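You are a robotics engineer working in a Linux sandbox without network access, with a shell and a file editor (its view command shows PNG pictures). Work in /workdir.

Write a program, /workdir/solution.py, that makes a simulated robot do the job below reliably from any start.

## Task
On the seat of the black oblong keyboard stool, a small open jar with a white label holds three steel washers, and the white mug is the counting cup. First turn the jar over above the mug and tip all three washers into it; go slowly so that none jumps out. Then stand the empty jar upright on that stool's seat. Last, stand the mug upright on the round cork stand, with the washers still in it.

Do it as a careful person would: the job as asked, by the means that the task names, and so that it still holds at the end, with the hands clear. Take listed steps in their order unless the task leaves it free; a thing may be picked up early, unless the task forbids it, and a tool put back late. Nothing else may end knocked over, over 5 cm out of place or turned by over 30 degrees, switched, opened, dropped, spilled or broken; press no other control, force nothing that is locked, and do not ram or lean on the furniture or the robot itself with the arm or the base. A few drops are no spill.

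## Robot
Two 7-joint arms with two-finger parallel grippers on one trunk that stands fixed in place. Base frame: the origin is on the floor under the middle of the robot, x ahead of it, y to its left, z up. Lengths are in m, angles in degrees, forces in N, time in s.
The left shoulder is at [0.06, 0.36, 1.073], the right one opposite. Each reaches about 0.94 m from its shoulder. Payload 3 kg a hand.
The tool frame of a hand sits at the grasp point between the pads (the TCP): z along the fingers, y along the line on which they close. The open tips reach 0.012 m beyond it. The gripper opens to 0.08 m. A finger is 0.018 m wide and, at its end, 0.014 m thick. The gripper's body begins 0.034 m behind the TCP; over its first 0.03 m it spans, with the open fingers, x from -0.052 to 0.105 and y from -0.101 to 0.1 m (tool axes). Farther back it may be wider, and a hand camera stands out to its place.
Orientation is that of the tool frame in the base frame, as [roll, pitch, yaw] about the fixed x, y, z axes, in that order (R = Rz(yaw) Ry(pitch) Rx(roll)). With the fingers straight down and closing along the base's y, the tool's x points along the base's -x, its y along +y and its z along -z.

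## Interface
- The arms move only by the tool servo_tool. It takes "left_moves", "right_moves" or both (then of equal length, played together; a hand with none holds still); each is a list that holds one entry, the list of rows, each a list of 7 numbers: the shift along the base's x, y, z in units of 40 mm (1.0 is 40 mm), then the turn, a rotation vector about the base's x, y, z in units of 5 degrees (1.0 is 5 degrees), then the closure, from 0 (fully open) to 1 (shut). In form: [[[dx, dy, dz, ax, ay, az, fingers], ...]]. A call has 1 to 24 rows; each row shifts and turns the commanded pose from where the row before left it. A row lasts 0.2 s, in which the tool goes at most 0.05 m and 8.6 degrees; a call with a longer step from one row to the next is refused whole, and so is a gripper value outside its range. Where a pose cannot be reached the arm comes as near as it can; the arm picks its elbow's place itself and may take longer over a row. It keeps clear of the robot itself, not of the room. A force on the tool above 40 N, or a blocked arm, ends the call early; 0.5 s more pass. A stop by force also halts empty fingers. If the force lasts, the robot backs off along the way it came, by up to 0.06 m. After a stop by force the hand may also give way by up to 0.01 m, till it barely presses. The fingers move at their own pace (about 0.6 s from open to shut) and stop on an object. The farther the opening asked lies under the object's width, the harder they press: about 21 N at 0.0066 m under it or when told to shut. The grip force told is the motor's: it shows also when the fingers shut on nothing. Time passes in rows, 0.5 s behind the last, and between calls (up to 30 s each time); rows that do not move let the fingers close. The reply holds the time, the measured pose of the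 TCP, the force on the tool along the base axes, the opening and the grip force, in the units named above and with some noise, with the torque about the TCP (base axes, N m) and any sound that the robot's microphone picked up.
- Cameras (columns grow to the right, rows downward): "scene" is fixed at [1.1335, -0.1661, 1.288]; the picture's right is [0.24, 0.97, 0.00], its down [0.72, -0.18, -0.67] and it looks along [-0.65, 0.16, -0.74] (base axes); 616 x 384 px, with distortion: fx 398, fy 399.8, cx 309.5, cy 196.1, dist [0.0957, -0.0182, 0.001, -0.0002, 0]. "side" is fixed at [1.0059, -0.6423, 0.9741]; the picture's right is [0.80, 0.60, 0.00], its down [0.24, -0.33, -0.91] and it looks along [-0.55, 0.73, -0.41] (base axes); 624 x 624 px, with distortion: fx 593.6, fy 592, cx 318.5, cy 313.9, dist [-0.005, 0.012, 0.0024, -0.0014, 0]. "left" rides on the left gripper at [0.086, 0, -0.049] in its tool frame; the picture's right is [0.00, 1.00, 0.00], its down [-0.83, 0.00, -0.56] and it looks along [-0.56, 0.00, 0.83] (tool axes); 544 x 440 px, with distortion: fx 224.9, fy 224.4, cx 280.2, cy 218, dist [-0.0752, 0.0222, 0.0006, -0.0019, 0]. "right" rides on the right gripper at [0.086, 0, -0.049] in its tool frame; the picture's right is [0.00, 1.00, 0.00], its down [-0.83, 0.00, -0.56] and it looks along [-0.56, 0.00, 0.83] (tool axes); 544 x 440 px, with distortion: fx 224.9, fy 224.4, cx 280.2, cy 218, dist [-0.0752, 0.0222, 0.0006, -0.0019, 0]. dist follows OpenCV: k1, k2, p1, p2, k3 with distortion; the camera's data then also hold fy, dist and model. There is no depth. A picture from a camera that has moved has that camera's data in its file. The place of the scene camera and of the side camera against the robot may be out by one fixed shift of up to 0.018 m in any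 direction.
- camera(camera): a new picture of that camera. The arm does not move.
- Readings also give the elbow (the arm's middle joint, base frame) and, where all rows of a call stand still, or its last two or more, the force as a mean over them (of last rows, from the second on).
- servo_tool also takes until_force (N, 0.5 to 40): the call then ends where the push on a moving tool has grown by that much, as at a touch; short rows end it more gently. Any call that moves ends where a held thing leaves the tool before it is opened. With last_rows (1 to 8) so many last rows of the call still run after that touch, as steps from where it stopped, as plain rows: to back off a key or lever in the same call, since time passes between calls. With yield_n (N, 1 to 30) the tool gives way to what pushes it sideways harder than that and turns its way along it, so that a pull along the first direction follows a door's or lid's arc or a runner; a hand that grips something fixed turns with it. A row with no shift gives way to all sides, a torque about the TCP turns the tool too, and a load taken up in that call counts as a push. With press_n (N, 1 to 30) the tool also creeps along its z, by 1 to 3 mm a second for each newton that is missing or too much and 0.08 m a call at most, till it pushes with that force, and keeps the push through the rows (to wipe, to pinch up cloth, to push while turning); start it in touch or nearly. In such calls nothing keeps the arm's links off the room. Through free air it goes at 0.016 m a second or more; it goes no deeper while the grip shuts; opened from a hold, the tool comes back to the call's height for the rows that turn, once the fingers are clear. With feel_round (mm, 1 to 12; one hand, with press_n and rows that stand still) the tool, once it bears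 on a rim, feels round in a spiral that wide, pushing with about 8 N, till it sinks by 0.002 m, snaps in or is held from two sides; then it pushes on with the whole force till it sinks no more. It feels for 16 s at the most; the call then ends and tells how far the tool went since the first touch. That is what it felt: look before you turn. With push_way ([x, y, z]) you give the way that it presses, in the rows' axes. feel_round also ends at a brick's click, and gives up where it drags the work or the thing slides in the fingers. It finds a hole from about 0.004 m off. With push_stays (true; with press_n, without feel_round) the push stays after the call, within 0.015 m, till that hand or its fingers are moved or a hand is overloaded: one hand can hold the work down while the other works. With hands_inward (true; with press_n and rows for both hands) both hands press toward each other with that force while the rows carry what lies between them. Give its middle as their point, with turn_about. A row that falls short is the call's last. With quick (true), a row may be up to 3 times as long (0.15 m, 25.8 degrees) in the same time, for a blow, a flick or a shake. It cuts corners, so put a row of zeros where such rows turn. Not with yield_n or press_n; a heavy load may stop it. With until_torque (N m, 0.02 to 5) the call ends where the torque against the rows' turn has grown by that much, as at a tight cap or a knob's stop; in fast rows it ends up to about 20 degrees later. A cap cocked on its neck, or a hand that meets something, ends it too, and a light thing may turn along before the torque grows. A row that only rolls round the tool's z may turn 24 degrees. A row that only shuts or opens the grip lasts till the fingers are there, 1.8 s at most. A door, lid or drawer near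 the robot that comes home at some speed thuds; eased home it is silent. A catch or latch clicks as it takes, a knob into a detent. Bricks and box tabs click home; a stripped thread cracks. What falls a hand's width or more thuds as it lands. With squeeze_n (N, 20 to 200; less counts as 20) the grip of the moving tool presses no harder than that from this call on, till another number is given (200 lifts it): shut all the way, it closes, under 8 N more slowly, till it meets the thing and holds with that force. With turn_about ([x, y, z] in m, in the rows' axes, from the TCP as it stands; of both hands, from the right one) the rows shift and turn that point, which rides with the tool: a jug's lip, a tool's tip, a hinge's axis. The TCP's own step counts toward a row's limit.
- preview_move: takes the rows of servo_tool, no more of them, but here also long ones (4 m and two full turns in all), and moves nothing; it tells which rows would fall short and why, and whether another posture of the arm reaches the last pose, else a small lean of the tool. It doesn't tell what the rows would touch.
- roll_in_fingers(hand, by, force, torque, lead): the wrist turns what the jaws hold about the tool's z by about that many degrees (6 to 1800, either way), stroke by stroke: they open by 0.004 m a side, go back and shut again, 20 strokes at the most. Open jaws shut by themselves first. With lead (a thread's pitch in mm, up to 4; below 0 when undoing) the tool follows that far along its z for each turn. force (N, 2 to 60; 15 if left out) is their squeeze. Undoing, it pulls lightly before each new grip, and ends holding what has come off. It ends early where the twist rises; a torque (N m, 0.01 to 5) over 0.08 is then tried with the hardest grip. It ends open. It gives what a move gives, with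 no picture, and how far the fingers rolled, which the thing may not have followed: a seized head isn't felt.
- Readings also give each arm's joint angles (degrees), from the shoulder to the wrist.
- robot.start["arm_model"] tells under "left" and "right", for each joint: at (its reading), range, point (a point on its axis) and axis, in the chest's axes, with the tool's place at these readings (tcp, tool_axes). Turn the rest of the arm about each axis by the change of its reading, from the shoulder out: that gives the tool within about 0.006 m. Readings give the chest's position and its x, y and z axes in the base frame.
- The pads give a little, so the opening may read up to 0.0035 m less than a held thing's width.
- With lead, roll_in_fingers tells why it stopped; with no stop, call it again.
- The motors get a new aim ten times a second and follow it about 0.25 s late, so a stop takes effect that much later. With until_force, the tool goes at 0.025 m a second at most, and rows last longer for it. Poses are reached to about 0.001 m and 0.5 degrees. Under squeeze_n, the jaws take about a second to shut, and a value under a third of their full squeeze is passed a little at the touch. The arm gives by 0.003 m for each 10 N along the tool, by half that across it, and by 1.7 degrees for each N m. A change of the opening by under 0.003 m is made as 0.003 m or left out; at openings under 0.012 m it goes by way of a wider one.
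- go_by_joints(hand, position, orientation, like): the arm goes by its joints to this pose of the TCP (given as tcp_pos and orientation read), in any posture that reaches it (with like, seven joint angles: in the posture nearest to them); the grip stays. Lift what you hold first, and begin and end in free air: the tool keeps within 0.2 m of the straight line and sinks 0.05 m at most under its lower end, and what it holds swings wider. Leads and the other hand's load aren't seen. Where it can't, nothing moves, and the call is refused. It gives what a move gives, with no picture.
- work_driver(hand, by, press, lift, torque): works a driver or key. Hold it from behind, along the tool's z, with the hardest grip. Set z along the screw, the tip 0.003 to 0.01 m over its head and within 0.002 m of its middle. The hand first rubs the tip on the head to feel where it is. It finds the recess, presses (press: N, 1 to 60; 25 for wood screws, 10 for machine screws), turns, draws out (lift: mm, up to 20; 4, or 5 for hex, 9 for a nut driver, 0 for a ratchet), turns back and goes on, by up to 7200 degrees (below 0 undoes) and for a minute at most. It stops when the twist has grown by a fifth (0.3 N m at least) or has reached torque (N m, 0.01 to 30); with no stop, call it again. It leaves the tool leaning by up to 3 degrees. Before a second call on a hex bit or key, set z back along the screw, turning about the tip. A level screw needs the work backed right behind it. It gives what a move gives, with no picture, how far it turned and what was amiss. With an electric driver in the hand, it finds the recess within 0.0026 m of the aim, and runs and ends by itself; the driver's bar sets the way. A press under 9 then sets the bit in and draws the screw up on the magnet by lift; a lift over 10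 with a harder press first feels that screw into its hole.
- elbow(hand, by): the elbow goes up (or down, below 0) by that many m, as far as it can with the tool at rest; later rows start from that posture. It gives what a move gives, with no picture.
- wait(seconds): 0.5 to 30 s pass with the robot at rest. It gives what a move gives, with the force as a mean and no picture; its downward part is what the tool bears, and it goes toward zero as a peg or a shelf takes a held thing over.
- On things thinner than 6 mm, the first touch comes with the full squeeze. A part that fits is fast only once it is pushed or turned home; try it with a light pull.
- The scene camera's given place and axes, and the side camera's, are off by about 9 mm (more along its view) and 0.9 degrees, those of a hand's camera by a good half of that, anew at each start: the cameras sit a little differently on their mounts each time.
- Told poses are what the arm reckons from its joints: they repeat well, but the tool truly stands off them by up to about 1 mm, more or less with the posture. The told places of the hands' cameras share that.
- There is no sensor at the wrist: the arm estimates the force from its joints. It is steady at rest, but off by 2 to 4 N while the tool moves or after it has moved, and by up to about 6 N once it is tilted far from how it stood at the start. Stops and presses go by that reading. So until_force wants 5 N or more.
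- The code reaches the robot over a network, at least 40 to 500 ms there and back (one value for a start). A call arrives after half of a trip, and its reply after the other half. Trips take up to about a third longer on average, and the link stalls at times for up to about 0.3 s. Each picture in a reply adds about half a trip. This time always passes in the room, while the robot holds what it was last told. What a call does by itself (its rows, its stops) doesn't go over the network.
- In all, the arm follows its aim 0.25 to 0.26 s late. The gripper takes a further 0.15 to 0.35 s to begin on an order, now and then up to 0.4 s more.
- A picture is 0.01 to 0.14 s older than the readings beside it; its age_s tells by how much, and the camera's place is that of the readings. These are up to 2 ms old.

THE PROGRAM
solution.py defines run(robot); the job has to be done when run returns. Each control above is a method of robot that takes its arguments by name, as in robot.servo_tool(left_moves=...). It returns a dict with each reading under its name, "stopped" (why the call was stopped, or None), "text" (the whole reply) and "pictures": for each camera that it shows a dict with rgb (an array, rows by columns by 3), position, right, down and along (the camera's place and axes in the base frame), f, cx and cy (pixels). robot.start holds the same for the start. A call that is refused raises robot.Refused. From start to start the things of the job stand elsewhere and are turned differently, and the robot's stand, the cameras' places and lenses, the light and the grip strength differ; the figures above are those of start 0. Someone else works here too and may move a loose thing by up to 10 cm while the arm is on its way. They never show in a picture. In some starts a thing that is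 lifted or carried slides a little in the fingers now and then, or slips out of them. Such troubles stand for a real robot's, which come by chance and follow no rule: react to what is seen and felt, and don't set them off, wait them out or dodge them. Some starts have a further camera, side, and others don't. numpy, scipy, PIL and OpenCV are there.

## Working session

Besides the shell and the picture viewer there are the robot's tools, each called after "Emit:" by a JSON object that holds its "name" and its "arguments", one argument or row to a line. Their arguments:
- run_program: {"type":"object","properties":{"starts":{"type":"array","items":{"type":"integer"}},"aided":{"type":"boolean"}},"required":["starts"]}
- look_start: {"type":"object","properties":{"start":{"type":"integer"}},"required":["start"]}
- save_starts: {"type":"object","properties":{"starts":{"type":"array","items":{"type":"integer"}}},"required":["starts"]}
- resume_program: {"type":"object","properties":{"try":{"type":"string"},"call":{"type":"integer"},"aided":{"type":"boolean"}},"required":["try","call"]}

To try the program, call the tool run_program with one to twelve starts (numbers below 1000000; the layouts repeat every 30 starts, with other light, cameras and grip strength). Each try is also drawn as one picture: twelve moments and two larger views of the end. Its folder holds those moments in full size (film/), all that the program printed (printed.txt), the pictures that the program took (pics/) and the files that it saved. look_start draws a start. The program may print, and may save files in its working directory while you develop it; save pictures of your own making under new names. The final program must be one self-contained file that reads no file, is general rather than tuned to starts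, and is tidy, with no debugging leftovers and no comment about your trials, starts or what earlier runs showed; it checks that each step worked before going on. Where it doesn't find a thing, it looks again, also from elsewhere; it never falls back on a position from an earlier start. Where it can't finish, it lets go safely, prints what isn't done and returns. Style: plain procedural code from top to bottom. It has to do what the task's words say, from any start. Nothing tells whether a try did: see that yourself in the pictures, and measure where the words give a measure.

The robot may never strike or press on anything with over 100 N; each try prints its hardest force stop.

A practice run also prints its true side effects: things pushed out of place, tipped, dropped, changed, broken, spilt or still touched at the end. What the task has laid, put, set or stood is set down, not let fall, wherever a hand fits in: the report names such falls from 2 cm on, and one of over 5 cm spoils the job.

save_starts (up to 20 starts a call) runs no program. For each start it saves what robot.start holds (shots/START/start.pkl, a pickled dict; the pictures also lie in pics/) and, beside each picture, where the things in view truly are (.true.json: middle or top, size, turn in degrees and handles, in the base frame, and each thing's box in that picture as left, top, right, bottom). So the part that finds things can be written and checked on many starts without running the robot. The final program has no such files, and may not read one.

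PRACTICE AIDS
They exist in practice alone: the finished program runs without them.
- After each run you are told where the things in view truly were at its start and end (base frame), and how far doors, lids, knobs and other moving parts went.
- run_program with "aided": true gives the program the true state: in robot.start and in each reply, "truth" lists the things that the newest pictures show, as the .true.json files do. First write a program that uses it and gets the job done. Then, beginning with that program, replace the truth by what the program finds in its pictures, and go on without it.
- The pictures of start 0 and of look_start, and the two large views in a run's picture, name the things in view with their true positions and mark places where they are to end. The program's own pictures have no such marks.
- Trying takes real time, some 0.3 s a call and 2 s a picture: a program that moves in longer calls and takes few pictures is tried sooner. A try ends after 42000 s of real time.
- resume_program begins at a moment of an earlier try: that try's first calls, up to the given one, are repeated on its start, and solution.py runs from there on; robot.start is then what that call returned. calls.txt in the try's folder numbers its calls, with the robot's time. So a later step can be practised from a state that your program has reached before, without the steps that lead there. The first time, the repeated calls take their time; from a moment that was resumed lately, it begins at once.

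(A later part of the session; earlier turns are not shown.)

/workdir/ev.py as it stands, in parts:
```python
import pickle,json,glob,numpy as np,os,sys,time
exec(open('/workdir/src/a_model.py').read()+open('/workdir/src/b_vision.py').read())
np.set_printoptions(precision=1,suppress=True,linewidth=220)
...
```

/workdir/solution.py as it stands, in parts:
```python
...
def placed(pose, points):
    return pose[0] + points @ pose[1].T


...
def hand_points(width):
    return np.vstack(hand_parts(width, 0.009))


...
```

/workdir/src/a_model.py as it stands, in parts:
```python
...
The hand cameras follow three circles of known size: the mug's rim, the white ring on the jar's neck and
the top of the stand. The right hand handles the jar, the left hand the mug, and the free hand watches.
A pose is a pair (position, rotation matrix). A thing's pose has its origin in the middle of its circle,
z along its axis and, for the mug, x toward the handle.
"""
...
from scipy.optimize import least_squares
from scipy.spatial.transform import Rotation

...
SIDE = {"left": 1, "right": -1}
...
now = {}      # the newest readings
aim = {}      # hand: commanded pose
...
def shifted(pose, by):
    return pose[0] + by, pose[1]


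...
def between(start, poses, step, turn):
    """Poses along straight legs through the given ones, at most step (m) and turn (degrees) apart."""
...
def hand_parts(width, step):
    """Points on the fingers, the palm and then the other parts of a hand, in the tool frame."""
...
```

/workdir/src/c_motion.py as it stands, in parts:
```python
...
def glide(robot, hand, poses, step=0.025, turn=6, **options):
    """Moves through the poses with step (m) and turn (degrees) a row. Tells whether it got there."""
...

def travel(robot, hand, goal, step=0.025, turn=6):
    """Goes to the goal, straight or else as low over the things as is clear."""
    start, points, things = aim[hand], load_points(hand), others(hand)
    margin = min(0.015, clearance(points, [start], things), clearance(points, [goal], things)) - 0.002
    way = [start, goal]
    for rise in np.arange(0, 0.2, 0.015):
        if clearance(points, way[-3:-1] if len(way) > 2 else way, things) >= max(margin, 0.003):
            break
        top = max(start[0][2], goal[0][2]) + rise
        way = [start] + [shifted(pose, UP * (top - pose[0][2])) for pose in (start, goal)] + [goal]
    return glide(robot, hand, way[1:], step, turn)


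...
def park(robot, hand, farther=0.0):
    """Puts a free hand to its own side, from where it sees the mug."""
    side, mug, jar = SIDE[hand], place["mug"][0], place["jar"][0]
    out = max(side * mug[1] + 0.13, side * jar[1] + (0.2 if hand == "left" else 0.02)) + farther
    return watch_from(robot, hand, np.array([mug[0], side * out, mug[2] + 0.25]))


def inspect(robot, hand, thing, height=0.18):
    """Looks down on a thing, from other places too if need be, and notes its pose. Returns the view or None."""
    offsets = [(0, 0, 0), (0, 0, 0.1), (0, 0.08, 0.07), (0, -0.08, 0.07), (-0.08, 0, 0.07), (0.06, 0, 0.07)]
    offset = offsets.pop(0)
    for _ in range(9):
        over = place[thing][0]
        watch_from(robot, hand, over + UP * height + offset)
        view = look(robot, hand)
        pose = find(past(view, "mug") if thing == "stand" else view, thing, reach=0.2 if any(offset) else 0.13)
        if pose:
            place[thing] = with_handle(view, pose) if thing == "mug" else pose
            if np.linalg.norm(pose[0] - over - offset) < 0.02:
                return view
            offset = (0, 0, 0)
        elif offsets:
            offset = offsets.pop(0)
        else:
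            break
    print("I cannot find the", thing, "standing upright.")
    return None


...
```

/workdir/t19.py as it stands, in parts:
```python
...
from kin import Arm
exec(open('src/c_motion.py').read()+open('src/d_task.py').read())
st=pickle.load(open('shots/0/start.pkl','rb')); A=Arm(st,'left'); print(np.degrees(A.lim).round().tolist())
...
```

```bash
cd /workdir && cat events.py | head -60; python3 events.py 014 18 26 30 | cut -c1-200 | head -150
```

```text
import sys,glob,re,pickle,numpy as np
for d in sorted(glob.glob(f'runs/{sys.argv[1]}_*'),key=lambda s:int(s.split('start')[1])):
    if len(sys.argv)>2 and d.split('start')[1] not in sys.argv[2:]: continue
    L=[l for l in open(d+'/log.txt').read().split('\n') if 'joints allow a turn' not in l]; out=[]; last={}; cal=False; errs=[]
    for l in L:
        if 'mount' in l: cal=True; out.append(l[l.index('mug'):] if 'mug [' in l else ''); continue
        if not cal: 
            if 'TEXT' in l: out.append(l[:150])
            continue
        m=re.search(r'find_in_hand view:(\w+) \w+ -> P\[(.*?)\]',l)
        if m:
            p=np.array(eval(m[2]))*1000
            if m[1] in last and np.abs(p-last[m[1]]).max()>3.5: out.append(f'{l.split()[0]} slid {m[1]} {(p-last[m[1]]).round()}')
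            last[m[1]]=p
        if ' grasp ' in l: last.pop(l.split()[2],None)
        if 'TEXT' in l and not any(k in l for k in('every row is in reach','changed by as much')): out.append(re.sub(r'\s+',' ',l)[:150])
        elif ('-> False' in l and 'until_force=6' not in l) or ('-> None' in l and 'carry_mug' not in l) or 'Error' in l or ('until_force=6' in l and '-> True' in l): out.append(re.sub(r'\s+',' ',re.sub(r'P\[.*?\]z\[.*?\]','P',l))[:110])
    bc=[float(l.split()[-1]) for l in L if 'bottom_contrast' in l and 'None' not in l]; ws=[float(l.split()[-1]) for l in L if 'washer_score' in l]
    print(d[5:],'bc',np.round(bc,2).tolist(),'ws',np.round(ws,2).tolist(),out[0] if out else '')
    for o in out[1:]: print('     ',o)
014_start18 bc [1.08, 0.11, 0.11] ws [0.54, 0.21] mug [ 0.9 -1.   1. ] jar [-0.1 -0.6  0.2] stand [ 2.3 -0.8  1.7]
      33.3 TEXT preview_move 26 left hand would fall short: row 2, 3 (row 2: joint 2 at its end (1 is at the shoulder); short by 0.059 m and 0.0 degrees; no
      33.3 reachable left [P,P,P] -> False
      33.3 TEXT preview_move 27 left hand would fall short: row 2, 3 (row 2: joint 2 at its end (1 is at the shoulder); short by 0.05 m and 0.0 degrees; no 
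      33.3 reachable left [P,P,P] -> False
      33.3 TEXT preview_move 28 left hand would fall short: row 2, 3 (row 2: joint 2 at its end (1 is at the shoulder); short by 0.073 m and 0.0 degrees; no
      33.3 reachable left [P,P,P] -> False
      33.3 TEXT preview_move 29 left hand would fall short: row 2, 3 (row 2: joint 2 at its end (1 is at the shoulder); short by 0.045 m and 0.0 degrees; no
      33.3 reachable left [P,P,P] -> False
      33.3 TEXT preview_move 30 left hand would fall short: row 2, 3 (row 2: joint 2 at its end (1 is at the shoulder); short by 0.087 m and 0.0 degrees; no
      33.3 reachable left [P,P,P] -> False
      33.3 TEXT preview_move 31 left hand would fall short: row 2, 3 (row 2: joint 2 at its end (1 is at the shoulder); short by 0.044 m and 0.0 degrees; no
      33.3 reachable left [P,P,P] -> False
      33.3 TEXT preview_move 32 left hand would fall short: row 2, 3 (row 2: joint 2 at its end (1 is at the shoulder); short by 0.038 m and 0.0 degrees; no
      33.3 reachable left [P,P,P] -> False
      33.3 TEXT preview_move 33 left hand would fall short: row 2, 3 (row 2: joint 2 at its end (1 is at the shoulder); short by 0.03 m and 0.0 degrees; no 
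      33.3 reachable left [P,P,P] -> False
      33.3 TEXT preview_move 34 left hand would fall short: row 2, 3 (row 2: joint 2 at its end (1 is at the shoulder); short by 0.052 m and 0.0 degrees; no
      33.3 reachable left [P,P,P] -> False
      33.3 TEXT preview_move 35 left hand would fall short: row 2, 3 (row 2: joint 2 at its end (1 is at the shoulder); short by 0.027 m and 0.0 degrees; no
      33.3 reachable left [P,P,P] -> False
      33.3 TEXT preview_move 36 left hand would fall short: row 2, 3 (row 2: joint 2, 7 at its end (1 is at the shoulder); short by 0.066 m and 0.0 degrees;
      33.3 reachable left [P,P,P] -> False
      33.3 TEXT preview_move 37 left hand would fall short: row 2, 3 (row 2: joint 2 at its end (1 is at the shoulder); short by 0.032 m and 0.0 degrees; no
      33.3 reachable left [P,P,P] -> False
      33.3 TEXT preview_move 38 left hand would fall short: row 2, 3 (row 2: joint 2 at its end (1 is at the shoulder); short by 0.076 m and 0.0 degrees; no
      33.3 reachable left [P,P,P] -> False
      33.3 choose_pinch left P -> None
      33.3 move_mug left P -> False
      36.1 TEXT preview_move 40 right hand would fall short: row 1, 2, 3 (row 1: joint 6 at its end (1 is at the shoulder); short by 0.059 m and 9.0 degrees
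      36.1 reachable right [P,P,P] -> False
      36.1 TEXT preview_move 41 right hand would fall short: row 1, 2, 3 (row 1: joint 6 at its end (1 is at the shoulder); short by 0.063 m and 11.0 degree
      36.1 reachable right [P,P,P] -> False
      36.1 TEXT preview_move 42 right hand would fall short: row 1, 2, 3 (row 1: joint 7 at its end (1 is at the shoulder); short by 0.011 m and 2.0 degrees
      36.1 reachable right [P,P,P] -> False
      36.1 TEXT preview_move 43 right hand would fall short: row 1, 2, 3 (row 1: joint 6 at its end (1 is at the shoulder); short by 0.072 m and 16.0 degree
      36.1 reachable right [P,P,P] -> False
      68.6 glide left [P] 0.035 7 -> False
      70.3 glide left [P] 0.035 7 -> False
      103.3 TEXT servo_tool 90 heard: thud, thud
      153.8 TEXT preview_move 119 left hand would fall short: row 1, 2 (row 1: joint 2 at its end (1 is at the shoulder); short by 0.059 m and 4.0 degrees; 
      153.8 reachable left [P,P,P] -> False
      153.8 TEXT preview_move 120 left hand would fall short: row 1, 2 (row 1: joint 2 at its end (1 is at the shoulder); short by 0.051 m and 4.0 degrees; 
      153.8 reachable left [P,P,P] -> False
      153.8 TEXT preview_move 121 left hand would fall short: row 1, 2 (row 1: joint 2 at its end (1 is at the shoulder); short by 0.068 m and 5.0 degrees; 
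      153.8 reachable left [P,P,P] -> False
      153.8 TEXT preview_move 122 left hand would fall short: row 1, 2 (row 1: joint 2 at its end (1 is at the shoulder); short by 0.047 m and 6.0 degrees; 
      153.8 reachable left [P,P,P] -> False
      153.8 TEXT preview_move 123 left hand would fall short: row 1, 2 (row 1: joint 2 at its end (1 is at the shoulder); short by 0.078 m and 8.0 degrees; 
      153.8 reachable left [P,P,P] -> False
      153.8 TEXT preview_move 124 left hand would fall short: row 1, 2 (row 1: joint 2 at its end (1 is at the shoulder); short by 0.046 m and 8.0 degrees; 
      153.8 reachable left [P,P,P] -> False
      153.8 TEXT preview_move 125 left hand would fall short: row 1, 2 (row 1: joint 2 at its end (1 is at the shoulder); short by 0.044 m and 1.0 degrees; 
      153.8 reachable left [P,P,P] -> False
      153.8 TEXT preview_move 126 left hand would fall short: row 1, 2 (row 1: joint 2 at its end (1 is at the shoulder); short by 0.037 m and 2.0 degrees; 
      153.8 reachable left [P,P,P] -> False
      153.8 TEXT preview_move 127 left hand would fall short: row 1, 2 (row 1: joint 2 at its end (1 is at the shoulder); short by 0.053 m and 2.0 degrees; 
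      153.8 reachable left [P,P,P] -> False
      153.8 TEXT preview_move 128 left hand would fall short: row 1 (row 1: joint 2 at its end (1 is at the shoulder); short by 0.034 m and 4.0 degrees; ano
      153.8 reachable left [P,P,P] -> False
      153.8 TEXT preview_move 129 left hand would fall short: row 1, 2 (row 1: joint 2 at its end (1 is at the shoulder); short by 0.066 m and 6.0 degrees; 
      153.8 reachable left [P,P,P] -> False
      153.8 TEXT preview_move 130 left hand would fall short: row 1, 2 (row 1: joint 2 at its end (1 is at the shoulder); short by 0.036 m and 6.0 degrees; 
      153.8 reachable left [P,P,P] -> False
      153.8 TEXT preview_move 131 left hand would fall short: row 1, 2 (row 1: joint 2 at its end (1 is at the shoulder); short by 0.077 m and 4.0 degrees; 
      153.8 reachable left [P,P,P] -> False
      153.8 TEXT preview_move 132 left hand would fall short: row 1, 2 (row 1: joint 2 at its end (1 is at the shoulder); short by 0.061 m and 1.0 degrees; 
      153.8 reachable left [P,P,P] -> False
      153.8 choose_pinch left P -> None
      153.8 move_mug left -> False
      155.8 TEXT preview_move 134 left hand would fall short: row 1, 2 (row 1: joint 2 at its end (1 is at the shoulder); short by 0.059 m and 4.0 degrees; 
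      155.8 reachable left [P,P,P] -> False
      155.8 TEXT preview_move 135 left hand would fall short: row 1, 2 (row 1: joint 2 at its end (1 is at the shoulder); short by 0.051 m and 4.0 degrees; 
      155.8 reachable left [P,P,P] -> False
      155.8 TEXT preview_move 136 left hand would fall short: row 1, 2 (row 1: joint 2 at its end (1 is at the shoulder); short by 0.068 m and 5.0 degrees; 
      155.8 reachable left [P,P,P] -> False
      155.8 TEXT preview_move 137 left hand would fall short: row 1, 2 (row 1: joint 2 at its end (1 is at the shoulder); short by 0.047 m and 6.0 degrees; 
      155.8 reachable left [P,P,P] -> False
      155.8 TEXT preview_move 138 left hand would fall short: row 1, 2 (row 1: joint 2 at its end (1 is at the shoulder); short by 0.078 m and 8.0 degrees; 
      155.8 reachable left [P,P,P] -> False
      155.8 TEXT preview_move 139 left hand would fall short: row 1, 2 (row 1: joint 2 at its end (1 is at the shoulder); short by 0.046 m and 8.0 degrees; 
      155.8 reachable left [P,P,P] -> False
      155.8 TEXT preview_move 140 left hand would fall short: row 1 (row 1: joint 2 at its end (1 is at the shoulder); short by 0.044 m and 1.0 degrees; ano
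      155.8 reachable left [P,P,P] -> False
      155.8 TEXT preview_move 141 left hand would fall short: row 1 (row 1: joint 2 at its end (1 is at the shoulder); short by 0.037 m and 2.0 degrees; ano
      155.8 reachable left [P,P,P] -> False
      155.8 TEXT preview_move 142 left hand would fall short: row 1, 2 (row 1: joint 2 at its end (1 is at the shoulder); short by 0.053 m and 2.0 degrees; 
      155.8 reachable left [P,P,P] -> False
      155.8 TEXT preview_move 143 left hand would fall short: row 1 (row 1: joint 2 at its end (1 is at the shoulder); short by 0.034 m and 4.0 degrees; ano
      155.8 reachable left [P,P,P] -> False
      155.8 TEXT preview_move 144 left hand would fall short: row 1, 2 (row 1: joint 2 at its end (1 is at the shoulder); short by 0.066 m and 6.0 degrees; 
      155.8 reachable left [P,P,P] -> False
      155.8 TEXT preview_move 145 left hand would fall short: row 1 (row 1: joint 2 at its end (1 is at the shoulder); short by 0.036 m and 6.0 degrees; ano
      155.8 reachable left [P,P,P] -> False
      155.8 TEXT preview_move 146 left hand would fall short: row 1, 2 (row 1: joint 2 at its end (1 is at the shoulder); short by 0.077 m and 4.0 degrees; 
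      155.8 reachable left [P,P,P] -> False
      155.8 TEXT preview_move 147 left hand would fall short: row 1, 2 (row 1: joint 2 at its end (1 is at the shoulder); short by 0.061 m and 1.0 degrees; 
      155.8 reachable left [P,P,P] -> False
      155.8 choose_pinch left P -> None
      155.8 move_mug left P -> False
      158.9 TEXT preview_move 149 right hand would fall short: row 1, 2, 3 (row 1: joint 7 at its end (1 is at the shoulder); short by 0.057 m and 8.0 degre
      158.9 reachable right [P,P,P] -> False
      158.9 TEXT preview_move 150 right hand would fall short: row 1, 2, 3 (row 1: joint 7 at its end (1 is at the shoulder); short by 0.086 m and 16.0 degr
      158.9 reachable right [P,P,P] -> False
      158.9 TEXT preview_move 151 right hand would fall short: row 1, 2, 3 (row 1: joint 7 at its end (1 is at the shoulder); short by 0.012 m and 2.0 degre
      158.9 reachable right [P,P,P] -> False
      158.9 TEXT preview_move 152 right hand would fall short: row 1, 2, 3 (row 1: joint 6 at its end (1 is at the shoulder); short by 0.111 m and 24.0 degr
      158.9 reachable right [P,P,P] -> False
014_start26 bc [1.07, 0.1, 0.13] ws [0.69, 0.22] mug [ 1.  -0.8  0.3] jar [ 0.5 -0.   0. ] stand [ 0.2 -0.7 -0.8]
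      39.1 TEXT preview_move 26 left hand would fall short: row 2, 3 (row 2: joint 2 at its end (1 is at the shoulder); short by 0.061 m and 0.0 degrees; no
      39.1 reachable left [P,P,P] -> False
      39.1 TEXT preview_move 27 left hand would fall short: row 2, 3 (row 2: joint 2 at its end (1 is at the shoulder); short by 0.053 m and 0.0 degrees; no
      39.1 reachable left [P,P,P] -> False
      39.1 TEXT preview_move 28 left hand would fall short: row 2, 3 (row 2: joint 2 at its end (1 is at the shoulder); short by 0.074 m and 0.0 degrees; no
      39.1 reachable left [P,P,P] -> False
      39.1 TEXT preview_move 29 left hand would fall short: row 2, 3 (row 2: joint 2 at its end (1 is at the shoulder); short by 0.046 m and 0.0 degrees; no
      39.1 reachable left [P,P,P] -> False
      39.1 TEXT preview_move 30 left hand would fall short: row 2, 3 (row 2: joint 2 at its end (1 is at the shoulder); short by 0.088 m and 0.0 degrees; no
      39.1 reachable left [P,P,P] -> False
      39.1 TEXT preview_move 31 left hand would fall short: row 2, 3 (row 2: joint 2 at its end (1 is at the shoulder); short by 0.046 m and 0.0 degrees; no
      39.1 reachable left [P,P,P] -> False
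      39.1 TEXT preview_move 32 left hand would fall short: row 2, 3 (row 2: joint 2 at its end (1 is at the shoulder); short by 0.04 m and 0.0 degrees; no 
      39.1 reachable left [P,P,P] -> False
      39.1 TEXT preview_move 33 left hand would fall short: row 2, 3 (row 2: joint 2 at its end (1 is at the shoulder); short by 0.032 m and 0.0 degrees; no
      39.1 reachable left [P,P,P] -> False
      39.1 TEXT preview_move 34 left hand would fall short: row 2, 3 (row 2: joint 2 at its end (1 is at the shoulder); short by 0.055 m and 0.0 degrees; no
      39.1 reachable left [P,P,P] -> False
      39.1 TEXT preview_move 35 left hand would fall short: row 2, 3 (row 2: joint 2 at its end (1 is at the shoulder); short by 0.029 m and 0.0 degrees; no
      39.1 reachable left [P,P,P] -> False
      39.1 TEXT preview_move 36 left hand would fall short: row 2, 3 (row 2: joint 2, 7 at its end (1 is at the shoulder); short by 0.068 m and 0.0 degrees;
      39.1 reachable left [P,P,P] -> False
      39.1 TEXT preview_move 37 left hand would fall short: row 2, 3 (row 2: joint 2 at its end (1 is at the shoulder); short by 0.033 m and 0.0 degrees; no
      39.1 reachable left [P,P,P] -> False
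      39.1 TEXT preview_move 38 left hand would fall short: row 2, 3 (row 2: joint 2 at its end (1 is at the shoulder); short by 0.078 m and 0.0 degrees; no
      39.1 reachable left [P,P,P] -> False
      39.1 choose_pinch left P -> None
      39.1 move_mug left P -> False
      43.8 TEXT preview_move 40 right hand would fall short: row 1, 2, 3 (row 1: joint 6 at its end (1 is at the shoulder); short by 0.061 m and 9.0 degrees
      43.8 reachable right [P,P,P] -> False
      43.8 TEXT preview_move 41 right hand would fall short: row 1, 2, 3 (row 1: joint 5, 6 at its end (1 is at the shoulder); short by 0.065 m and 12.0 deg
      43.8 reachable right [P,P,P] -> False
      43.8 TEXT preview_move 42 right hand would fall short: row 1, 2, 3 (row 1: joint 7 at its end (1 is at the shoulder); short by 0.014 m and 2.0 degrees
      43.8 reachable right [P,P,P] -> False
      43.8 TEXT preview_move 43 right hand would fall short: row 1, 2, 3 (row 1: joint 5, 6 at its end (1 is at the shoulder); short by 0.073 m and 16.0 deg
      43.8 reachable right [P,P,P] -> False
      78.8 glide left [P] 0.035 7 -> False
      80.8 glide left [P] 0.035 7 -> False
      117.3 TEXT servo_tool 90 heard: thud
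      171.7 TEXT preview_move 119 left hand would fall short: row 1, 2 (row 1: joint 2 at its end (1 is at the shoulder); short by 0.06 m and 4.0 degrees; a
      171.7 reachable left [P,P,P] -> False
```

Emit:
{"name": "run_program", "arguments": {
  "starts": [11],
  "aided": true
}}

```text
start 11: the program ran to its end; ended at 154 s after 94 calls; force stops 1, the hardest at 40 N; side effects: none; picture: runs/015_start11/film.png
truly, at the start (base frame, m): small jar middle [0.652, -0.16, 0.509], turned -90.0 degrees; mug middle [0.652, -0.071, 0.514], turned -92.0 degrees; washer middle [0.65, -0.16, 0.477], turned -90.0 degrees; stool seat top [0.651, -0.052, 0.468], turned -100.0 degrees; vinyl record middle [0.666, 0.176, 0.48], turned -66.0 degrees
truly, at the end (base frame, m): small jar middle [0.652, -0.182, 0.51], turned -88.0 degrees; mug middle [0.652, -0.071, 0.514], turned -92.0 degrees; washer middle [0.655, -0.037, 0.475], turned -175.0 degrees; washer middle [0.635, -0.051, 0.478], turned 128.0 degrees; washer middle [0.639, -0.055, 0.475], turned 125.0 degrees; stool seat top [0.651, -0.052, 0.468], turned -100.0 degrees; vinyl record middle [0.666, 0.176, 0.48], turned -66.0 degrees; keyboard stool middle [0.651, -0.052, 0.234], turned -100.0 degrees
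I cannot find the stand standing upright.
I cannot find the stand standing upright.
Not done: standing the mug on the stand.
```

View /workdir/runs/015_start11/film.png

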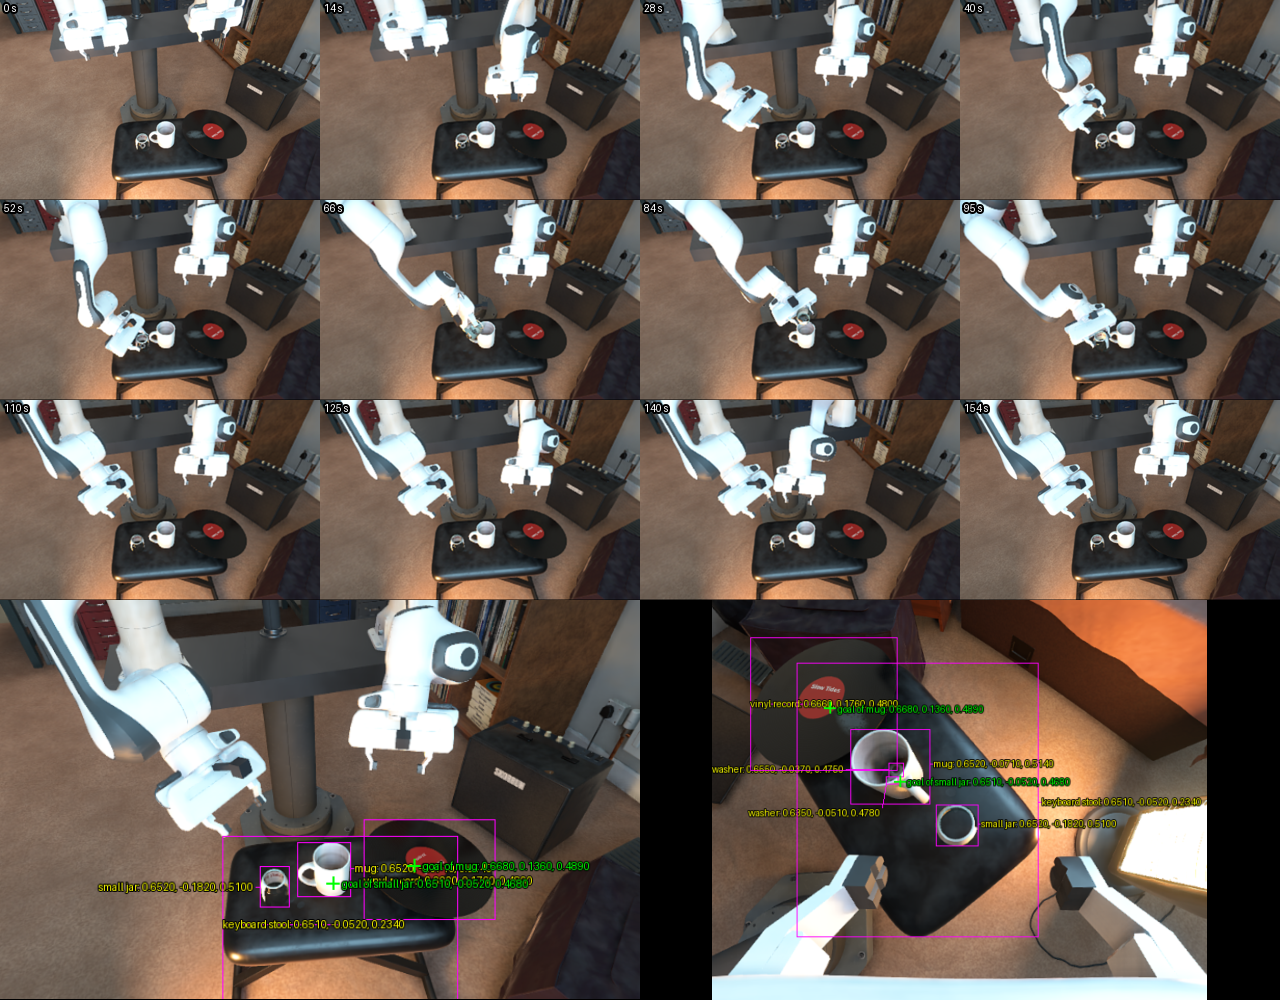

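```bash
cd /workdir && cat runs/015_start11/calls.txt | cut -c1-220; ls runs/015_start11 runs/015_start11/pics | head -60
```

```text
1 0.2 s camera
2 0.7 s camera
3 7.9 s go_by_joints
4 8.9 s servo_tool
5 9.2 s camera
6 11.3 s servo_tool
7 11.6 s camera
8 14.4 s servo_tool
9 14.8 s camera
10 16.5 s servo_tool
11 20.8 s go_by_joints
12 21.8 s servo_tool
13 22.1 s camera
14 24.4 s servo_tool
15 24.7 s camera
16 28.1 s servo_tool
17 28.4 s camera
18 30.4 s servo_tool
19 34.8 s servo_tool
20 35.1 s camera
21 37.2 s servo_tool
22 38.6 s servo_tool
23 38.9 s camera
24 39.4 s preview_move
25 40.4 s preview_move
26 42.4 s servo_tool
27 42.7 s camera
28 43.2 s camera
29 45.3 s servo_tool
30 45.6 s camera
31 49.3 s servo_tool
32 49.6 s camera
33 52.0 s servo_tool
34 54.0 s servo_tool
35 54.4 s camera
36 55.6 s preview_move
37 59.3 s servo_tool
38 59.6 s camera
39 60.3 s camera
40 66.1 s servo_tool
41 67.1 s servo_tool
42 67.4 s camera
43 73.2 s servo_tool
44 78.8 s servo_tool
45 82.0 s servo_tool
46 84.3 s wait
47 90.0 s servo_tool
48 95.0 s servo_tool
49 95.3 s camera
50 96.1 s preview_move
51 96.4 s camera
52 99.5 s servo_tool
53 99.8 s camera
54 103.5 s servo_tool
55 103.8 s camera
56 105.6 s servo_tool
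57 108.7 s servo_tool
58 110.3 s servo_tool
59 112.1 s servo_tool
60 112.4 s camera
61 114.4 s servo_tool
62 115.8 s servo_tool
63 116.1 s camera
64 117.7 s servo_tool
65 119.5 s servo_tool
66 119.8 s camera
67 121.1 s servo_tool
68 121.4 s camera
69 121.9 s camera
70 124.7 s servo_tool
71 125.0 s camera
72 127.5 s servo_tool
73 127.8 s camera
74 130.4 s servo_tool
75 130.7 s camera
76 132.9 s servo_tool
77 133.2 s camera
78 135.2 s servo_tool
79 135.4 s camera
80 137.4 s servo_tool
81 137.7 s camera
82 140.3 s servo_tool
83 140.6 s camera
84 142.4 s servo_tool
85 142.7 s camera
86 144.6 s servo_tool
87 144.9 s camera
88 147.0 s servo_tool
89 147.3 s camera
90 149.2 s servo_tool
91 149.5 s camera
92 151.6 s servo_tool
93 151.9 s camera
94 154.2 s servo_tool
runs/015_start11:
calls.txt
film
film.png
pics
printed.txt
solution.py

runs/015_start11/pics:
000_left.json
000_left.png
000_right.json
000_right.png
000_scene.json
000_scene.png
000_side.json
000_side.png
001_left.json
001_left.png
002_right.json
002_right.png
006_left.json
006_left.png
008_left.json
008_left.png
011_left.json
011_left.png
016_right.json
016_right.png
018_right.json
018_right.png
021_right.json
021_right.png
025_left.json
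025_left.png
028_right.json
028_right.png
033_right.json
033_right.png
034_left.json
034_left.png
036_right.json
036_right.png
039_right.json
039_right.png
043_right.json
043_right.png
047_right.json
047_right.png
048_left.json
048_left.png
052_left.json
052_left.png
064_left.json
064_left.png
066_right.json
066_right.png
068_right.json
068_right.png
071_right.json
```

```bash
cd /workdir && cat mk.sh; cat src/z_dev.py | head -80; ./mk.sh dev; tail -5 solution.py
```

```text
#!/bin/bash
cd /workdir/src; cat a_model.py b_vision.py c_motion.py d_task.py > ../solution.py
[ "$1" = dev ] && cat z_dev.py >> ../solution.py
python3 -c "import ast;ast.parse(open('/workdir/solution.py').read())"


# ================= dev wrapper
import pickle, time, traceback
_LOG = open('log.txt', 'w'); _SH = []; _T = {}
def _log(*a): print('%.1f' % now.get('time_s', 0), *a, file=_LOG, flush=True)
def _f(x):
    if isinstance(x, np.ndarray): return str(np.round(x, 4).tolist()) if x.size < 8 else 'arr'
    if isinstance(x, tuple) and len(x) == 2 and isinstance(x[1], np.ndarray) and x[1].shape == (3, 3): return f'P{_f(x[0])}z{_f(x[1][:,2].round(2))}'
    if isinstance(x, dict): return 'view:' + x.get('hand', '') if 'rgb' in x else 'dict'
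    if isinstance(x, (list, tuple)): return '[' + ','.join(map(_f, x)) + ']' if len(x) < 5 else f'list{len(x)}'
    if isinstance(x, float): return '%.3f' % x
    if isinstance(x, _Robot): return ''
    return str(x)
def _wrap(name):
    f = globals()[name]
    def g(*a, **k):
        r = f(*a, **k); _log('  ' * (name in ('find', 'glide', 'reachable')), name, *map(_f, a), *[f'{n}={_f(v)}' for n, v in k.items()], '->', _f(r))
        if name == 'find' and r and a[1] in _T: _log('      err', a[1], ((r[0] - _T[a[1]]) * 1000).round(1))
        if name == 'calibrate': _log('mount', *[_f(m) for m in mount.values()], *[f'{t} {((place[t][0] - _T[t]) * 1000).round(1)}' for t in place if t in _T])
        return r
    globals()[name] = g
for _n in ('find find_in_hand glide reachable inspect move_mug move_mug_aside note choose_spot washers_are_in_mug lower_to_touch calibrate choose_grasp choose_pour choose_pinch take_jar tip_jar '
           'jar_sits_well bring_jar_back lower grasp take_mug carry_mug bottom_contrast washer_score').split(): _wrap(_n)
class _Robot:
    def __init__(s, robot): s.robot = robot; s.start = robot.start; s.Refused = robot.Refused; s.n = 0
    def __getattr__(s, name):
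        def call(**k):
            r = getattr(s.robot, name)(**k); s.n += 1
            for t in r.get('truth', []):
                c = np.array(t.get('centre', [0, 0, 0.]))
                if t['name'] == 'small jar': _T['jar'] = c + [0.0018, 0, 0.0265]
                if t['name'] == 'cork record stand': _T['stand'] = c + [0, 0, 0.01]
                if t['name'] == 'mug': _T['mug'] = c - 0.0168 * heading(t['yaw']) + [0, 0, 0.0475]
            if name == 'camera':
                _SH.append({**{a: b for a, b in now.items() if a != 'arm_model'}, **r, 'tag': str(len(_SH)), 'mount': dict(mount), 'place': dict(place), 'held': dict(held)}); _log('picture', len(_SH) - 1, k['camera'])
            else:
                known = ('time_s', 'left_', 'right_', 'chest')
                for l in r['text'].split('\n'):
                    if not l.startswith(known) and 'joints allow a turn' not in l: _log('    TEXT', name, s.n, l[:230])
                if name != 'preview_move':
                    h = 'left' if 'left_moves' in k or k.get('hand') == 'left' else 'right'
                    _log('        ', name, s.n, h, r[h + '_tcp_pos'], 'w', r[h + '_width'], 'F', r[h + '_contact_force'], 'q', r[h + '_joint angles'])
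            return r
        return call
_run = run
def run(robot):
    try: _run(_Robot(robot))
    except Exception: traceback.print_exc(file=_LOG); _LOG.flush(); print(traceback.format_exc()[-600:])
    finally: pickle.dump(_SH, open('shots.pkl', 'wb'))
_run = run
def run(robot):
    try: _run(_Robot(robot))
    except Exception: traceback.print_exc(file=_LOG); _LOG.flush(); print(traceback.format_exc()[-600:])
    finally: pickle.dump(_SH, open('shots.pkl', 'wb'))
```

Emit:
{"name": "run_program", "arguments": {
  "starts": [11],
  "aided": true
}}

```text
start 11: the program ran to its end; ended at 152 s after 94 calls; force stops 1, the hardest at 40 N; side effects: none; picture: runs/016_start11/film.png
truly, at the start (base frame, m): small jar middle [0.652, -0.16, 0.509], turned -90.0 degrees; mug middle [0.652, -0.071, 0.514], turned -92.0 degrees; washer middle [0.65, -0.16, 0.477], turned -90.0 degrees; stool seat top [0.651, -0.052, 0.468], turned -100.0 degrees; vinyl record middle [0.666, 0.176, 0.48], turned -66.0 degrees
truly, at the end (base frame, m): small jar middle [0.652, -0.183, 0.51], turned -87.0 degrees; mug middle [0.652, -0.071, 0.514], turned -92.0 degrees; washer middle [0.629, -0.037, 0.486], turned 49.0 degrees; washer middle [0.645, -0.048, 0.475], turned 38.0 degrees; washer middle [0.649, -0.063, 0.477], turned 126.0 degrees; stool seat top [0.651, -0.052, 0.468], turned -100.0 degrees; vinyl record middle [0.666, 0.176, 0.48], turned -66.0 degrees; keyboard stool middle [0.651, -0.052, 0.234], turned -100.0 degrees
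I cannot find the stand standing upright.
I cannot find the stand standing upright.
Not done: standing the mug on the stand.
```

```bash
cd /workdir && python3 events.py 016; grep -n "TEXT\|lower\|servo_tool 5[0-8]" runs/016_start11/log.txt | cut -c1-330 | head -50
```

```text
016_start11 bc [1.08, 0.06, 0.07] ws [0.68, 0.19] mug [ 1.3 -0.8  0.4] jar [ 0.8 -0.6 -0.2]
      71.0 TEXT servo_tool 44 heard: thud
      122.8 find view:left stand reach=0.130 -> None
      124.9 find view:left stand reach=0.200 -> None
      127.0 find view:left stand reach=0.200 -> None
      130.2 find view:left stand reach=0.200 -> None
      133.2 find view:left stand reach=0.200 -> None
      135.7 find view:left stand reach=0.200 -> None
      135.7 inspect left stand height=0.270 -> None
      138.6 find view:left stand reach=0.130 -> None
      140.6 find view:left stand reach=0.200 -> None
      142.7 find view:left stand reach=0.200 -> None
      142.7 TEXT servo_tool 88 stops so far: 1, the hardest at 40 N
      142.7 TEXT servo_tool 88 stopped in row 5 (right hand): the force on the tool passed its limit at 40 N (the readings are from after the stop) (hand on
      145.1 glide left [P] 0.035 7 -> False
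      145.1 find view:left stand reach=0.200 -> None
      145.1 TEXT servo_tool 90 stops so far: 1, the hardest at 40 N
      147.1 find view:left stand reach=0.200 -> None
      147.1 TEXT servo_tool 92 stops so far: 1, the hardest at 40 N
      149.4 find view:left stand reach=0.200 -> None
      149.4 inspect left stand height=0.270 -> None
      149.4 TEXT servo_tool 94 stops so far: 1, the hardest at 40 N
76:36.2     TEXT preview_move 24 every row is in reach
79:36.2     TEXT preview_move 25 every row is in reach
113:51.6     TEXT preview_move 36 every row is in reach
133:71.0     TEXT servo_tool 44 heard: thud
146:92.8     TEXT preview_move 50 every row is in reach
152:92.8          servo_tool 52 right [0.6488, -0.1862, 0.5326] w 0.0559 F [-0.1, -1.3, -0.9] q [-22.7, 88.5, 29.5, 86.0, 108.7, 40.9, -2.1]
158:98.2     TEXT servo_tool 54 stopped in row 12 (right hand): the force on the tool changed by as much as was asked; the commanded pose now lies on the row's line, as far along as the tool got
159:98.2          servo_tool 54 right [0.65, -0.186, 0.5124] w 0.0559 F [0.8, -0.6, -0.8] q [-19.0, 90.7, 26.1, 82.0, 109.6, 44.2, 0.2]
163:102.2  lower  right P[0.6546, -0.1856, 0.5354]z[0.06, 0.01, 1.0] 0.015 -> True
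164:102.2          servo_tool 56 right [0.65, -0.1859, 0.5124] w 0.0799 F [0.8, -0.5, -0.7] q [-19.0, 90.7, 26.1, 82.0, 109.6, 44.2, 0.2]
166:104.3          servo_tool 57 right [0.6048, -0.2405, 0.6122] w 0.0799 F [-1.0, 0.3, 0.1] q [-31.1, 71.3, 27.2, 108.6, 111.1, 46.1, -4.9]
168:107.3          servo_tool 58 right [0.6328, -0.2209, 0.7175] w 0.0799 F [-0.3, 0.0, -1.4] q [-18.8, 50.6, 30.2, 109.7, 143.4, 12.8, -7.7]
243:142.7     TEXT servo_tool 88 stops so far: 1, the hardest at 40 N
244:142.7     TEXT servo_tool 88 stopped in row 5 (right hand): the force on the tool passed its limit at 40 N (the readings are from after the stop) (hand on the other arm); the commanded pose is now the measured one
249:145.1     TEXT servo_tool 90 stops so far: 1, the hardest at 40 N
254:147.1     TEXT servo_tool 92 stops so far: 1, the hardest at 40 N
260:149.4     TEXT servo_tool 94 stops so far: 1, the hardest at 40 N
```

```bash
cd /workdir && ./mk.sh && cat > hh.py <<'EOF'
import sys,glob,pickle,numpy as np
from scipy.spatial import cKDTree
import solution as S
def pose(sh,h):
    return (np.array(sh[h+'_tcp_pos']), S.Rotation.from_euler('xyz',sh[h+'_orientation'],degrees=True).as_matrix())
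for r in sys.argv[1:]:
  for d in sorted(glob.glob(f'runs/{r}_*')):
    try: SH=pickle.load(open(d+'/shots.pkl','rb'))
    except Exception as e: continue
    out=[]
    for sh in SH:
        a,b=[S.placed(pose(sh,h),S.hand_points(sh[h+'_width'])) for h in S.HANDS]
        out.append((round(float(cKDTree(a).query(b)[0].min()),3),sh['tag']))
    print(d,sorted(out)[:6])
EOF
python3 hh.py 012 014 016; sed -n 225,250p runs/016_start11/log.txt | cut -c1-220
```

```text
runs/012_start11 [(0.007, '8'), (0.028, '22'), (0.028, '24'), (0.028, '25'), (0.028, '26'), (0.053, '29')]
runs/012_start20 [(0.014, '8'), (0.03, '22'), (0.067, '25'), (0.082, '6'), (0.1, '17'), (0.11, '5')]
runs/012_start21 [(0.015, '8'), (0.031, '22'), (0.034, '24'), (0.035, '25'), (0.035, '26'), (0.059, '28')]
runs/012_start22 [(0.008, '8'), (0.033, '22'), (0.036, '24'), (0.037, '25'), (0.037, '26'), (0.061, '28')]
runs/012_start23 [(0.01, '8'), (0.028, '24'), (0.029, '22'), (0.029, '25'), (0.029, '26'), (0.054, '28')]
runs/012_start24 [(0.01, '8'), (0.029, '24'), (0.03, '25'), (0.03, '26'), (0.031, '22'), (0.057, '28')]
runs/012_start25 [(0.011, '8'), (0.027, '24'), (0.028, '22'), (0.028, '25'), (0.028, '26'), (0.055, '28')]
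runs/012_start26 [(0.017, '8'), (0.029, '24'), (0.029, '25'), (0.029, '26'), (0.03, '30'), (0.03, '31')]
runs/012_start27 [(0.02, '8'), (0.028, '25'), (0.028, '26'), (0.029, '24'), (0.03, '22'), (0.054, '28')]
runs/012_start28 [(0.01, '8'), (0.03, '22'), (0.031, '24'), (0.031, '25'), (0.031, '26'), (0.057, '28')]
runs/012_start29 [(0.014, '8'), (0.031, '22'), (0.036, '24'), (0.037, '25'), (0.037, '26'), (0.038, '33')]
runs/012_start30 [(0.014, '8'), (0.028, '24'), (0.029, '25'), (0.029, '26'), (0.031, '22'), (0.053, '28')]
runs/014_start0 [(0.008, '8'), (0.012, '16'), (0.037, '10'), (0.047, '13'), (0.059, '12'), (0.06, '11')]
runs/014_start1 [(0.003, '17'), (0.008, '14'), (0.011, '16'), (0.011, '8'), (0.012, '15'), (0.036, '10')]
runs/014_start12 [(0.012, '16'), (0.017, '8'), (0.037, '10'), (0.048, '13'), (0.061, '11'), (0.061, '12')]
runs/014_start18 [(0.001, '17'), (0.012, '16'), (0.012, '31'), (0.012, '34'), (0.012, '35'), (0.013, '33')]
runs/014_start2 [(0.008, '8'), (0.013, '16'), (0.028, '33'), (0.029, '34'), (0.029, '35'), (0.031, '31')]
runs/014_start21 [(0.003, '17'), (0.007, '14'), (0.01, '15'), (0.012, '16'), (0.014, '8'), (0.036, '10')]
runs/014_start22 [(0.009, '8'), (0.01, '16'), (0.03, '31'), (0.035, '33'), (0.035, '34'), (0.035, '35')]
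runs/014_start26 [(0.001, '17'), (0.012, '16'), (0.012, '31'), (0.013, '34'), (0.013, '35'), (0.014, '33')]
runs/014_start30 [(0.012, '11'), (0.015, '8'), (0.077, '28'), (0.077, '29'), (0.077, '30'), (0.08, '26')]
runs/014_start4 [(0.003, '17'), (0.008, '14'), (0.011, '15'), (0.011, '16'), (0.011, '8'), (0.037, '10')]
runs/014_start7 [(0.013, '16'), (0.014, '8'), (0.03, '33'), (0.031, '31'), (0.031, '34'), (0.031, '35')]
runs/014_start9 [(0.007, '8'), (0.011, '16'), (0.028, '33'), (0.028, '34'), (0.028, '35'), (0.03, '31')]
runs/016_start11 [(0.001, '36'), (0.002, '33'), (0.008, '8'), (0.015, '34'), (0.024, '38'), (0.027, '22')]
133.2    find view:left stand reach=0.200 -> None
133.2          servo_tool 80 left [0.6578, 0.1317, 0.747] w 0.0801 F [0.2, -0.9, 1.4] q [7.6, 46.4, 5.3, 111.0, -61.9, -2.5, -131.9]
135.7    glide  left [P[0.6582, 0.1324, 0.7462]z[0.38, -0.18, -0.91]] 0.035 7 -> True
135.7 picture 32 left
135.7    find view:left stand reach=0.200 -> None
135.7  inspect  left stand height=0.270 -> None
135.7          servo_tool 82 left [0.5968, -0.0687, 0.6765] w 0.0801 F [0.6, -1.0, 1.4] q [36.4, 59.8, -3.4, 94.8, -55.2, 1.7, -114.4]
138.6    glide  left [P[0.5982, -0.0676, 0.6762]z[0.38, -0.18, -0.91]] 0.035 7 -> True
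138.6 picture 33 left
138.6    find view:left stand reach=0.130 -> None
138.6          servo_tool 84 left [0.5967, -0.0682, 0.7759] w 0.0801 F [0.8, -0.9, -0.7] q [29.3, 45.5, 5.4, 104.7, -53.2, 8.6, -121.0]
140.6    glide  left [P[0.5982, -0.0676, 0.7762]z[0.38, -0.18, -0.91]] 0.035 7 -> True
140.6 picture 34 left
140.6    find view:left stand reach=0.200 -> None
140.6          servo_tool 86 left [0.597, 0.0114, 0.747] w 0.0801 F [1.1, -1.0, 1.0] q [30.1, 45.4, -4.4, 111.1, -60.8, -2.6, -115.7]
142.7    glide  left [P[0.5982, 0.0124, 0.7462]z[0.38, -0.18, -0.91]] 0.035 7 -> True
142.7 picture 35 left
142.7    find view:left stand reach=0.200 -> None
142.7     TEXT servo_tool 88 stops so far: 1, the hardest at 40 N
142.7     TEXT servo_tool 88 stopped in row 5 (right hand): the force on the tool passed its limit at 40 N (the readings are from after the stop) (hand on the other arm); the commanded pose is now the measured one
142.7          servo_tool 88 left [0.5975, -0.0913, 0.7454] w 0.0801 F [0.0, 1.1, 1.1] q [32.5, 51.3, 3.9, 98.9, -52.2, 8.5, -119.9]
145.1    glide  left [P[0.5982, -0.1476, 0.7462]z[0.38, -0.18, -0.91]] 0.035 7 -> False
145.1 picture 36 left
145.1    find view:left stand reach=0.200 -> None
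145.1     TEXT servo_tool 90 stops so far: 1, the hardest at 40 N
145.1          servo_tool 90 left [0.5198, -0.0665, 0.7467] w 0.0801 F [2.9, 0.4, 0.1] q [47.6, 43.9, -11.2, 113.1, -62.6, -0.9, -100.7]
```

```bash
cd /workdir && cp -r src src_016 && python3 - <<'EOF'
import re
def sub(path, a, b):
    s=open(path).read(); assert s.count(a)==1,(path,a,s.count(a)); open(path,'w').write(s.replace(a,b))
sub('src/a_model.py','from scipy.spatial.transform import Rotation','from scipy.spatial import cKDTree\nfrom scipy.spatial.transform import Rotation')
sub('src/a_model.py','''The right hand handles the jar, the left hand the mug, and the free hand watches.
A pose is a pair (position, rotation matrix). A thing's pose has its origin in the middle of its circle,
z along its axis and, for the mug, x toward the handle.''','''The right hand handles the jar, the left hand the mug where it can reach it, and
the free hand watches. A pose is a pair (position, rotation matrix). A thing's pose has its origin in the
middle of its circle, z along its axis and, for the mug, x toward the handle.''')
sub('src/c_motion.py','''def travel(robot, hand, goal, step=0.025, turn=6):''','''def make_way(robot, hand, way):
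    """Takes the other hand out to its own side till it is clear of this hand's way."""
    other = "right" if hand == "left" else "left"
    own, points = (np.vstack(hand_parts(now[name + "_width"], 0.015)) for name in (hand, other))
    swept = cKDTree(np.vstack([placed(pose, own) for pose in between(way[0], way[1:], 0.02, 10)]))
    for shift in np.arange(0, 0.35, 0.025):
        aside = shifted(aim[other], np.array([0, SIDE[other] * shift, 0]))
        if swept.query(placed(aside, points), distance_upper_bound=0.03)[0].min() > (0.029 if shift else 0.02):
            break
    return shift == 0 or glide(robot, other, [aside], step=0.035)


def travel(robot, hand, goal, step=0.025, turn=6):''')
sub('src/c_motion.py','''    return glide(robot, hand, way[1:], step, turn)''','''    return make_way(robot, hand, way) and glide(robot, hand, way[1:], step, turn)''')
sub('src/c_motion.py','''    out = max(side * mug[1] + 0.13, side * jar[1] + (0.2 if hand == "left" else 0.02)) + farther''','''    beside_mug, beside_jar = (0.13, 0.2) if hand == "left" else (0.15, 0.02)
    out = max(side * mug[1] + beside_mug, side * jar[1] + beside_jar) + farther''')
sub('src/c_motion.py','''print("I cannot find the", thing, "standing upright.")''','''print("I see no upright", thing, "here.")''')
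EOF
sed -i 's/^for _n in (.find find_in_hand /for _n in ('"'"'make_way find find_in_hand /' src/z_dev.py; grep -n "for _n" src/z_dev.py; ./mk.sh dev; cat src/y_scen.py
```

```text
23:for _n in ('make_way find find_in_hand glide reachable inspect move_mug move_mug_aside note choose_spot washers_are_in_mug lower_to_touch calibrate choose_grasp choose_pour choose_pinch take_jar tip_jar '


# ================= scenario harness: the robot itself displaces a thing first
_survey = survey
def survey(robot):
    ok = _survey(robot)
    k = int(round(robot.start['left_tcp_pos'][0] * 1e4) + round(robot.start['right_tcp_pos'][1] * 1e4)) % len(SCEN)
    thing, d = SCEN[k]; print('scenario', thing, d)
    inspect(robot, "left", "mug"); park(robot, "left"); inspect(robot, "right", "jar"); park(robot, "right")
    P = dict(place); tilt = turn_onto(UP, unit(np.array([0.02 + d[0] * 2.0, 0, 1])))
    f = foot(thing, place[thing]) + np.array([d[0], d[1], -d[0] ** 2])
    R = turn_onto(place[thing][1][:, 2], tilt[:, 2]) @ place[thing][1]
    spot = (f + RING[thing][2] * R[:, 2], R)
    if thing == 'mug':
        for hand, other in (HANDS, HANDS[::-1]):
            park(robot, other, farther=0.2 if hand == "right" else 0.0)
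            if move_mug(robot, hand, spot): print('by', hand); park(robot, hand); break
    else:
        pose, az = choose_grasp(robot, [place['jar']]); take_jar(robot, az); measure_hold(robot, 'right')
        travel(robot, 'right', shifted(hand_for('right', spot, aim['right'][1]), 0.02 * UP), step=0.01); let_go_of_jar(robot, spot)
    print('now at', place[thing][0].round(3), now['time_s'])
    place.update(P); park(robot, 'left'); park(robot, 'right')
    return ok
```

```bash
cd /workdir && python3 - <<'EOF'
def sub(path, a, b):
    s=open(path).read(); assert s.count(a)==1,(path,a,s.count(a)); open(path,'w').write(s.replace(a,b))
sub('src/c_motion.py','''distance_upper_bound=0.03)[0].min() > (0.029 if shift else 0.02):''','''distance_upper_bound=0.03)[0].min() > 0.02:''')
EOF
./mk.sh dev; tail -22 runs/014_start18/solution.py | cut -c1-260 | grep -n "SCEN"; grep -h "scenario\|now at\|^by" runs/014_*/printed.txt | paste -sd' ' | fold -w 200
```

```text
5:    k = int(round(robot.start['left_tcp_pos'][0] * 1e4) + round(robot.start['right_tcp_pos'][1] * 1e4)) % len(SCEN)
6:    thing, d = SCEN[k]; print('scenario', thing, d)
22:SCEN=[('mug',(0.065,-0.065)),('mug',(-0.07,-0.07)),('mug',(0.06,0.085)),('jar',(0.06,-0.03)),('jar',(-0.07,-0.04))]
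scenario mug (0.06, 0.085) by left now at [0.725 0.083 0.562] 66.8 scenario mug (-0.07, -0.07) by left now at [ 0.57  -0.172  0.562] 64.0 scenario mug (0.06, 0.085) by left now at [0.725 0.08  0.562] 
78.8 scenario mug (0.065, -0.065) by right now at [ 0.73  -0.118  0.56 ] 62.3 scenario jar (-0.07, -0.04) now at [ 0.573 -0.198  0.536] 53.7 scenario mug (-0.07, -0.07) by left now at [ 0.571 -0.12   
0.563] 67.3 scenario jar (-0.07, -0.04) now at [ 0.572 -0.2    0.535] 60.2 scenario mug (0.065, -0.065) by right now at [ 0.73  -0.116  0.559] 71.9 scenario mug (0.065, -0.065) by right now at [0.682 
0.067 0.563] 48.3 scenario mug (-0.07, -0.07) by left now at [ 0.57  -0.171  0.563] 73.7 scenario jar (0.06, -0.03) now at [ 0.719 -0.239  0.533] 67.8 scenario jar (0.06, -0.03) now at [ 0.722 -0.14  
 0.533] 56.5
```

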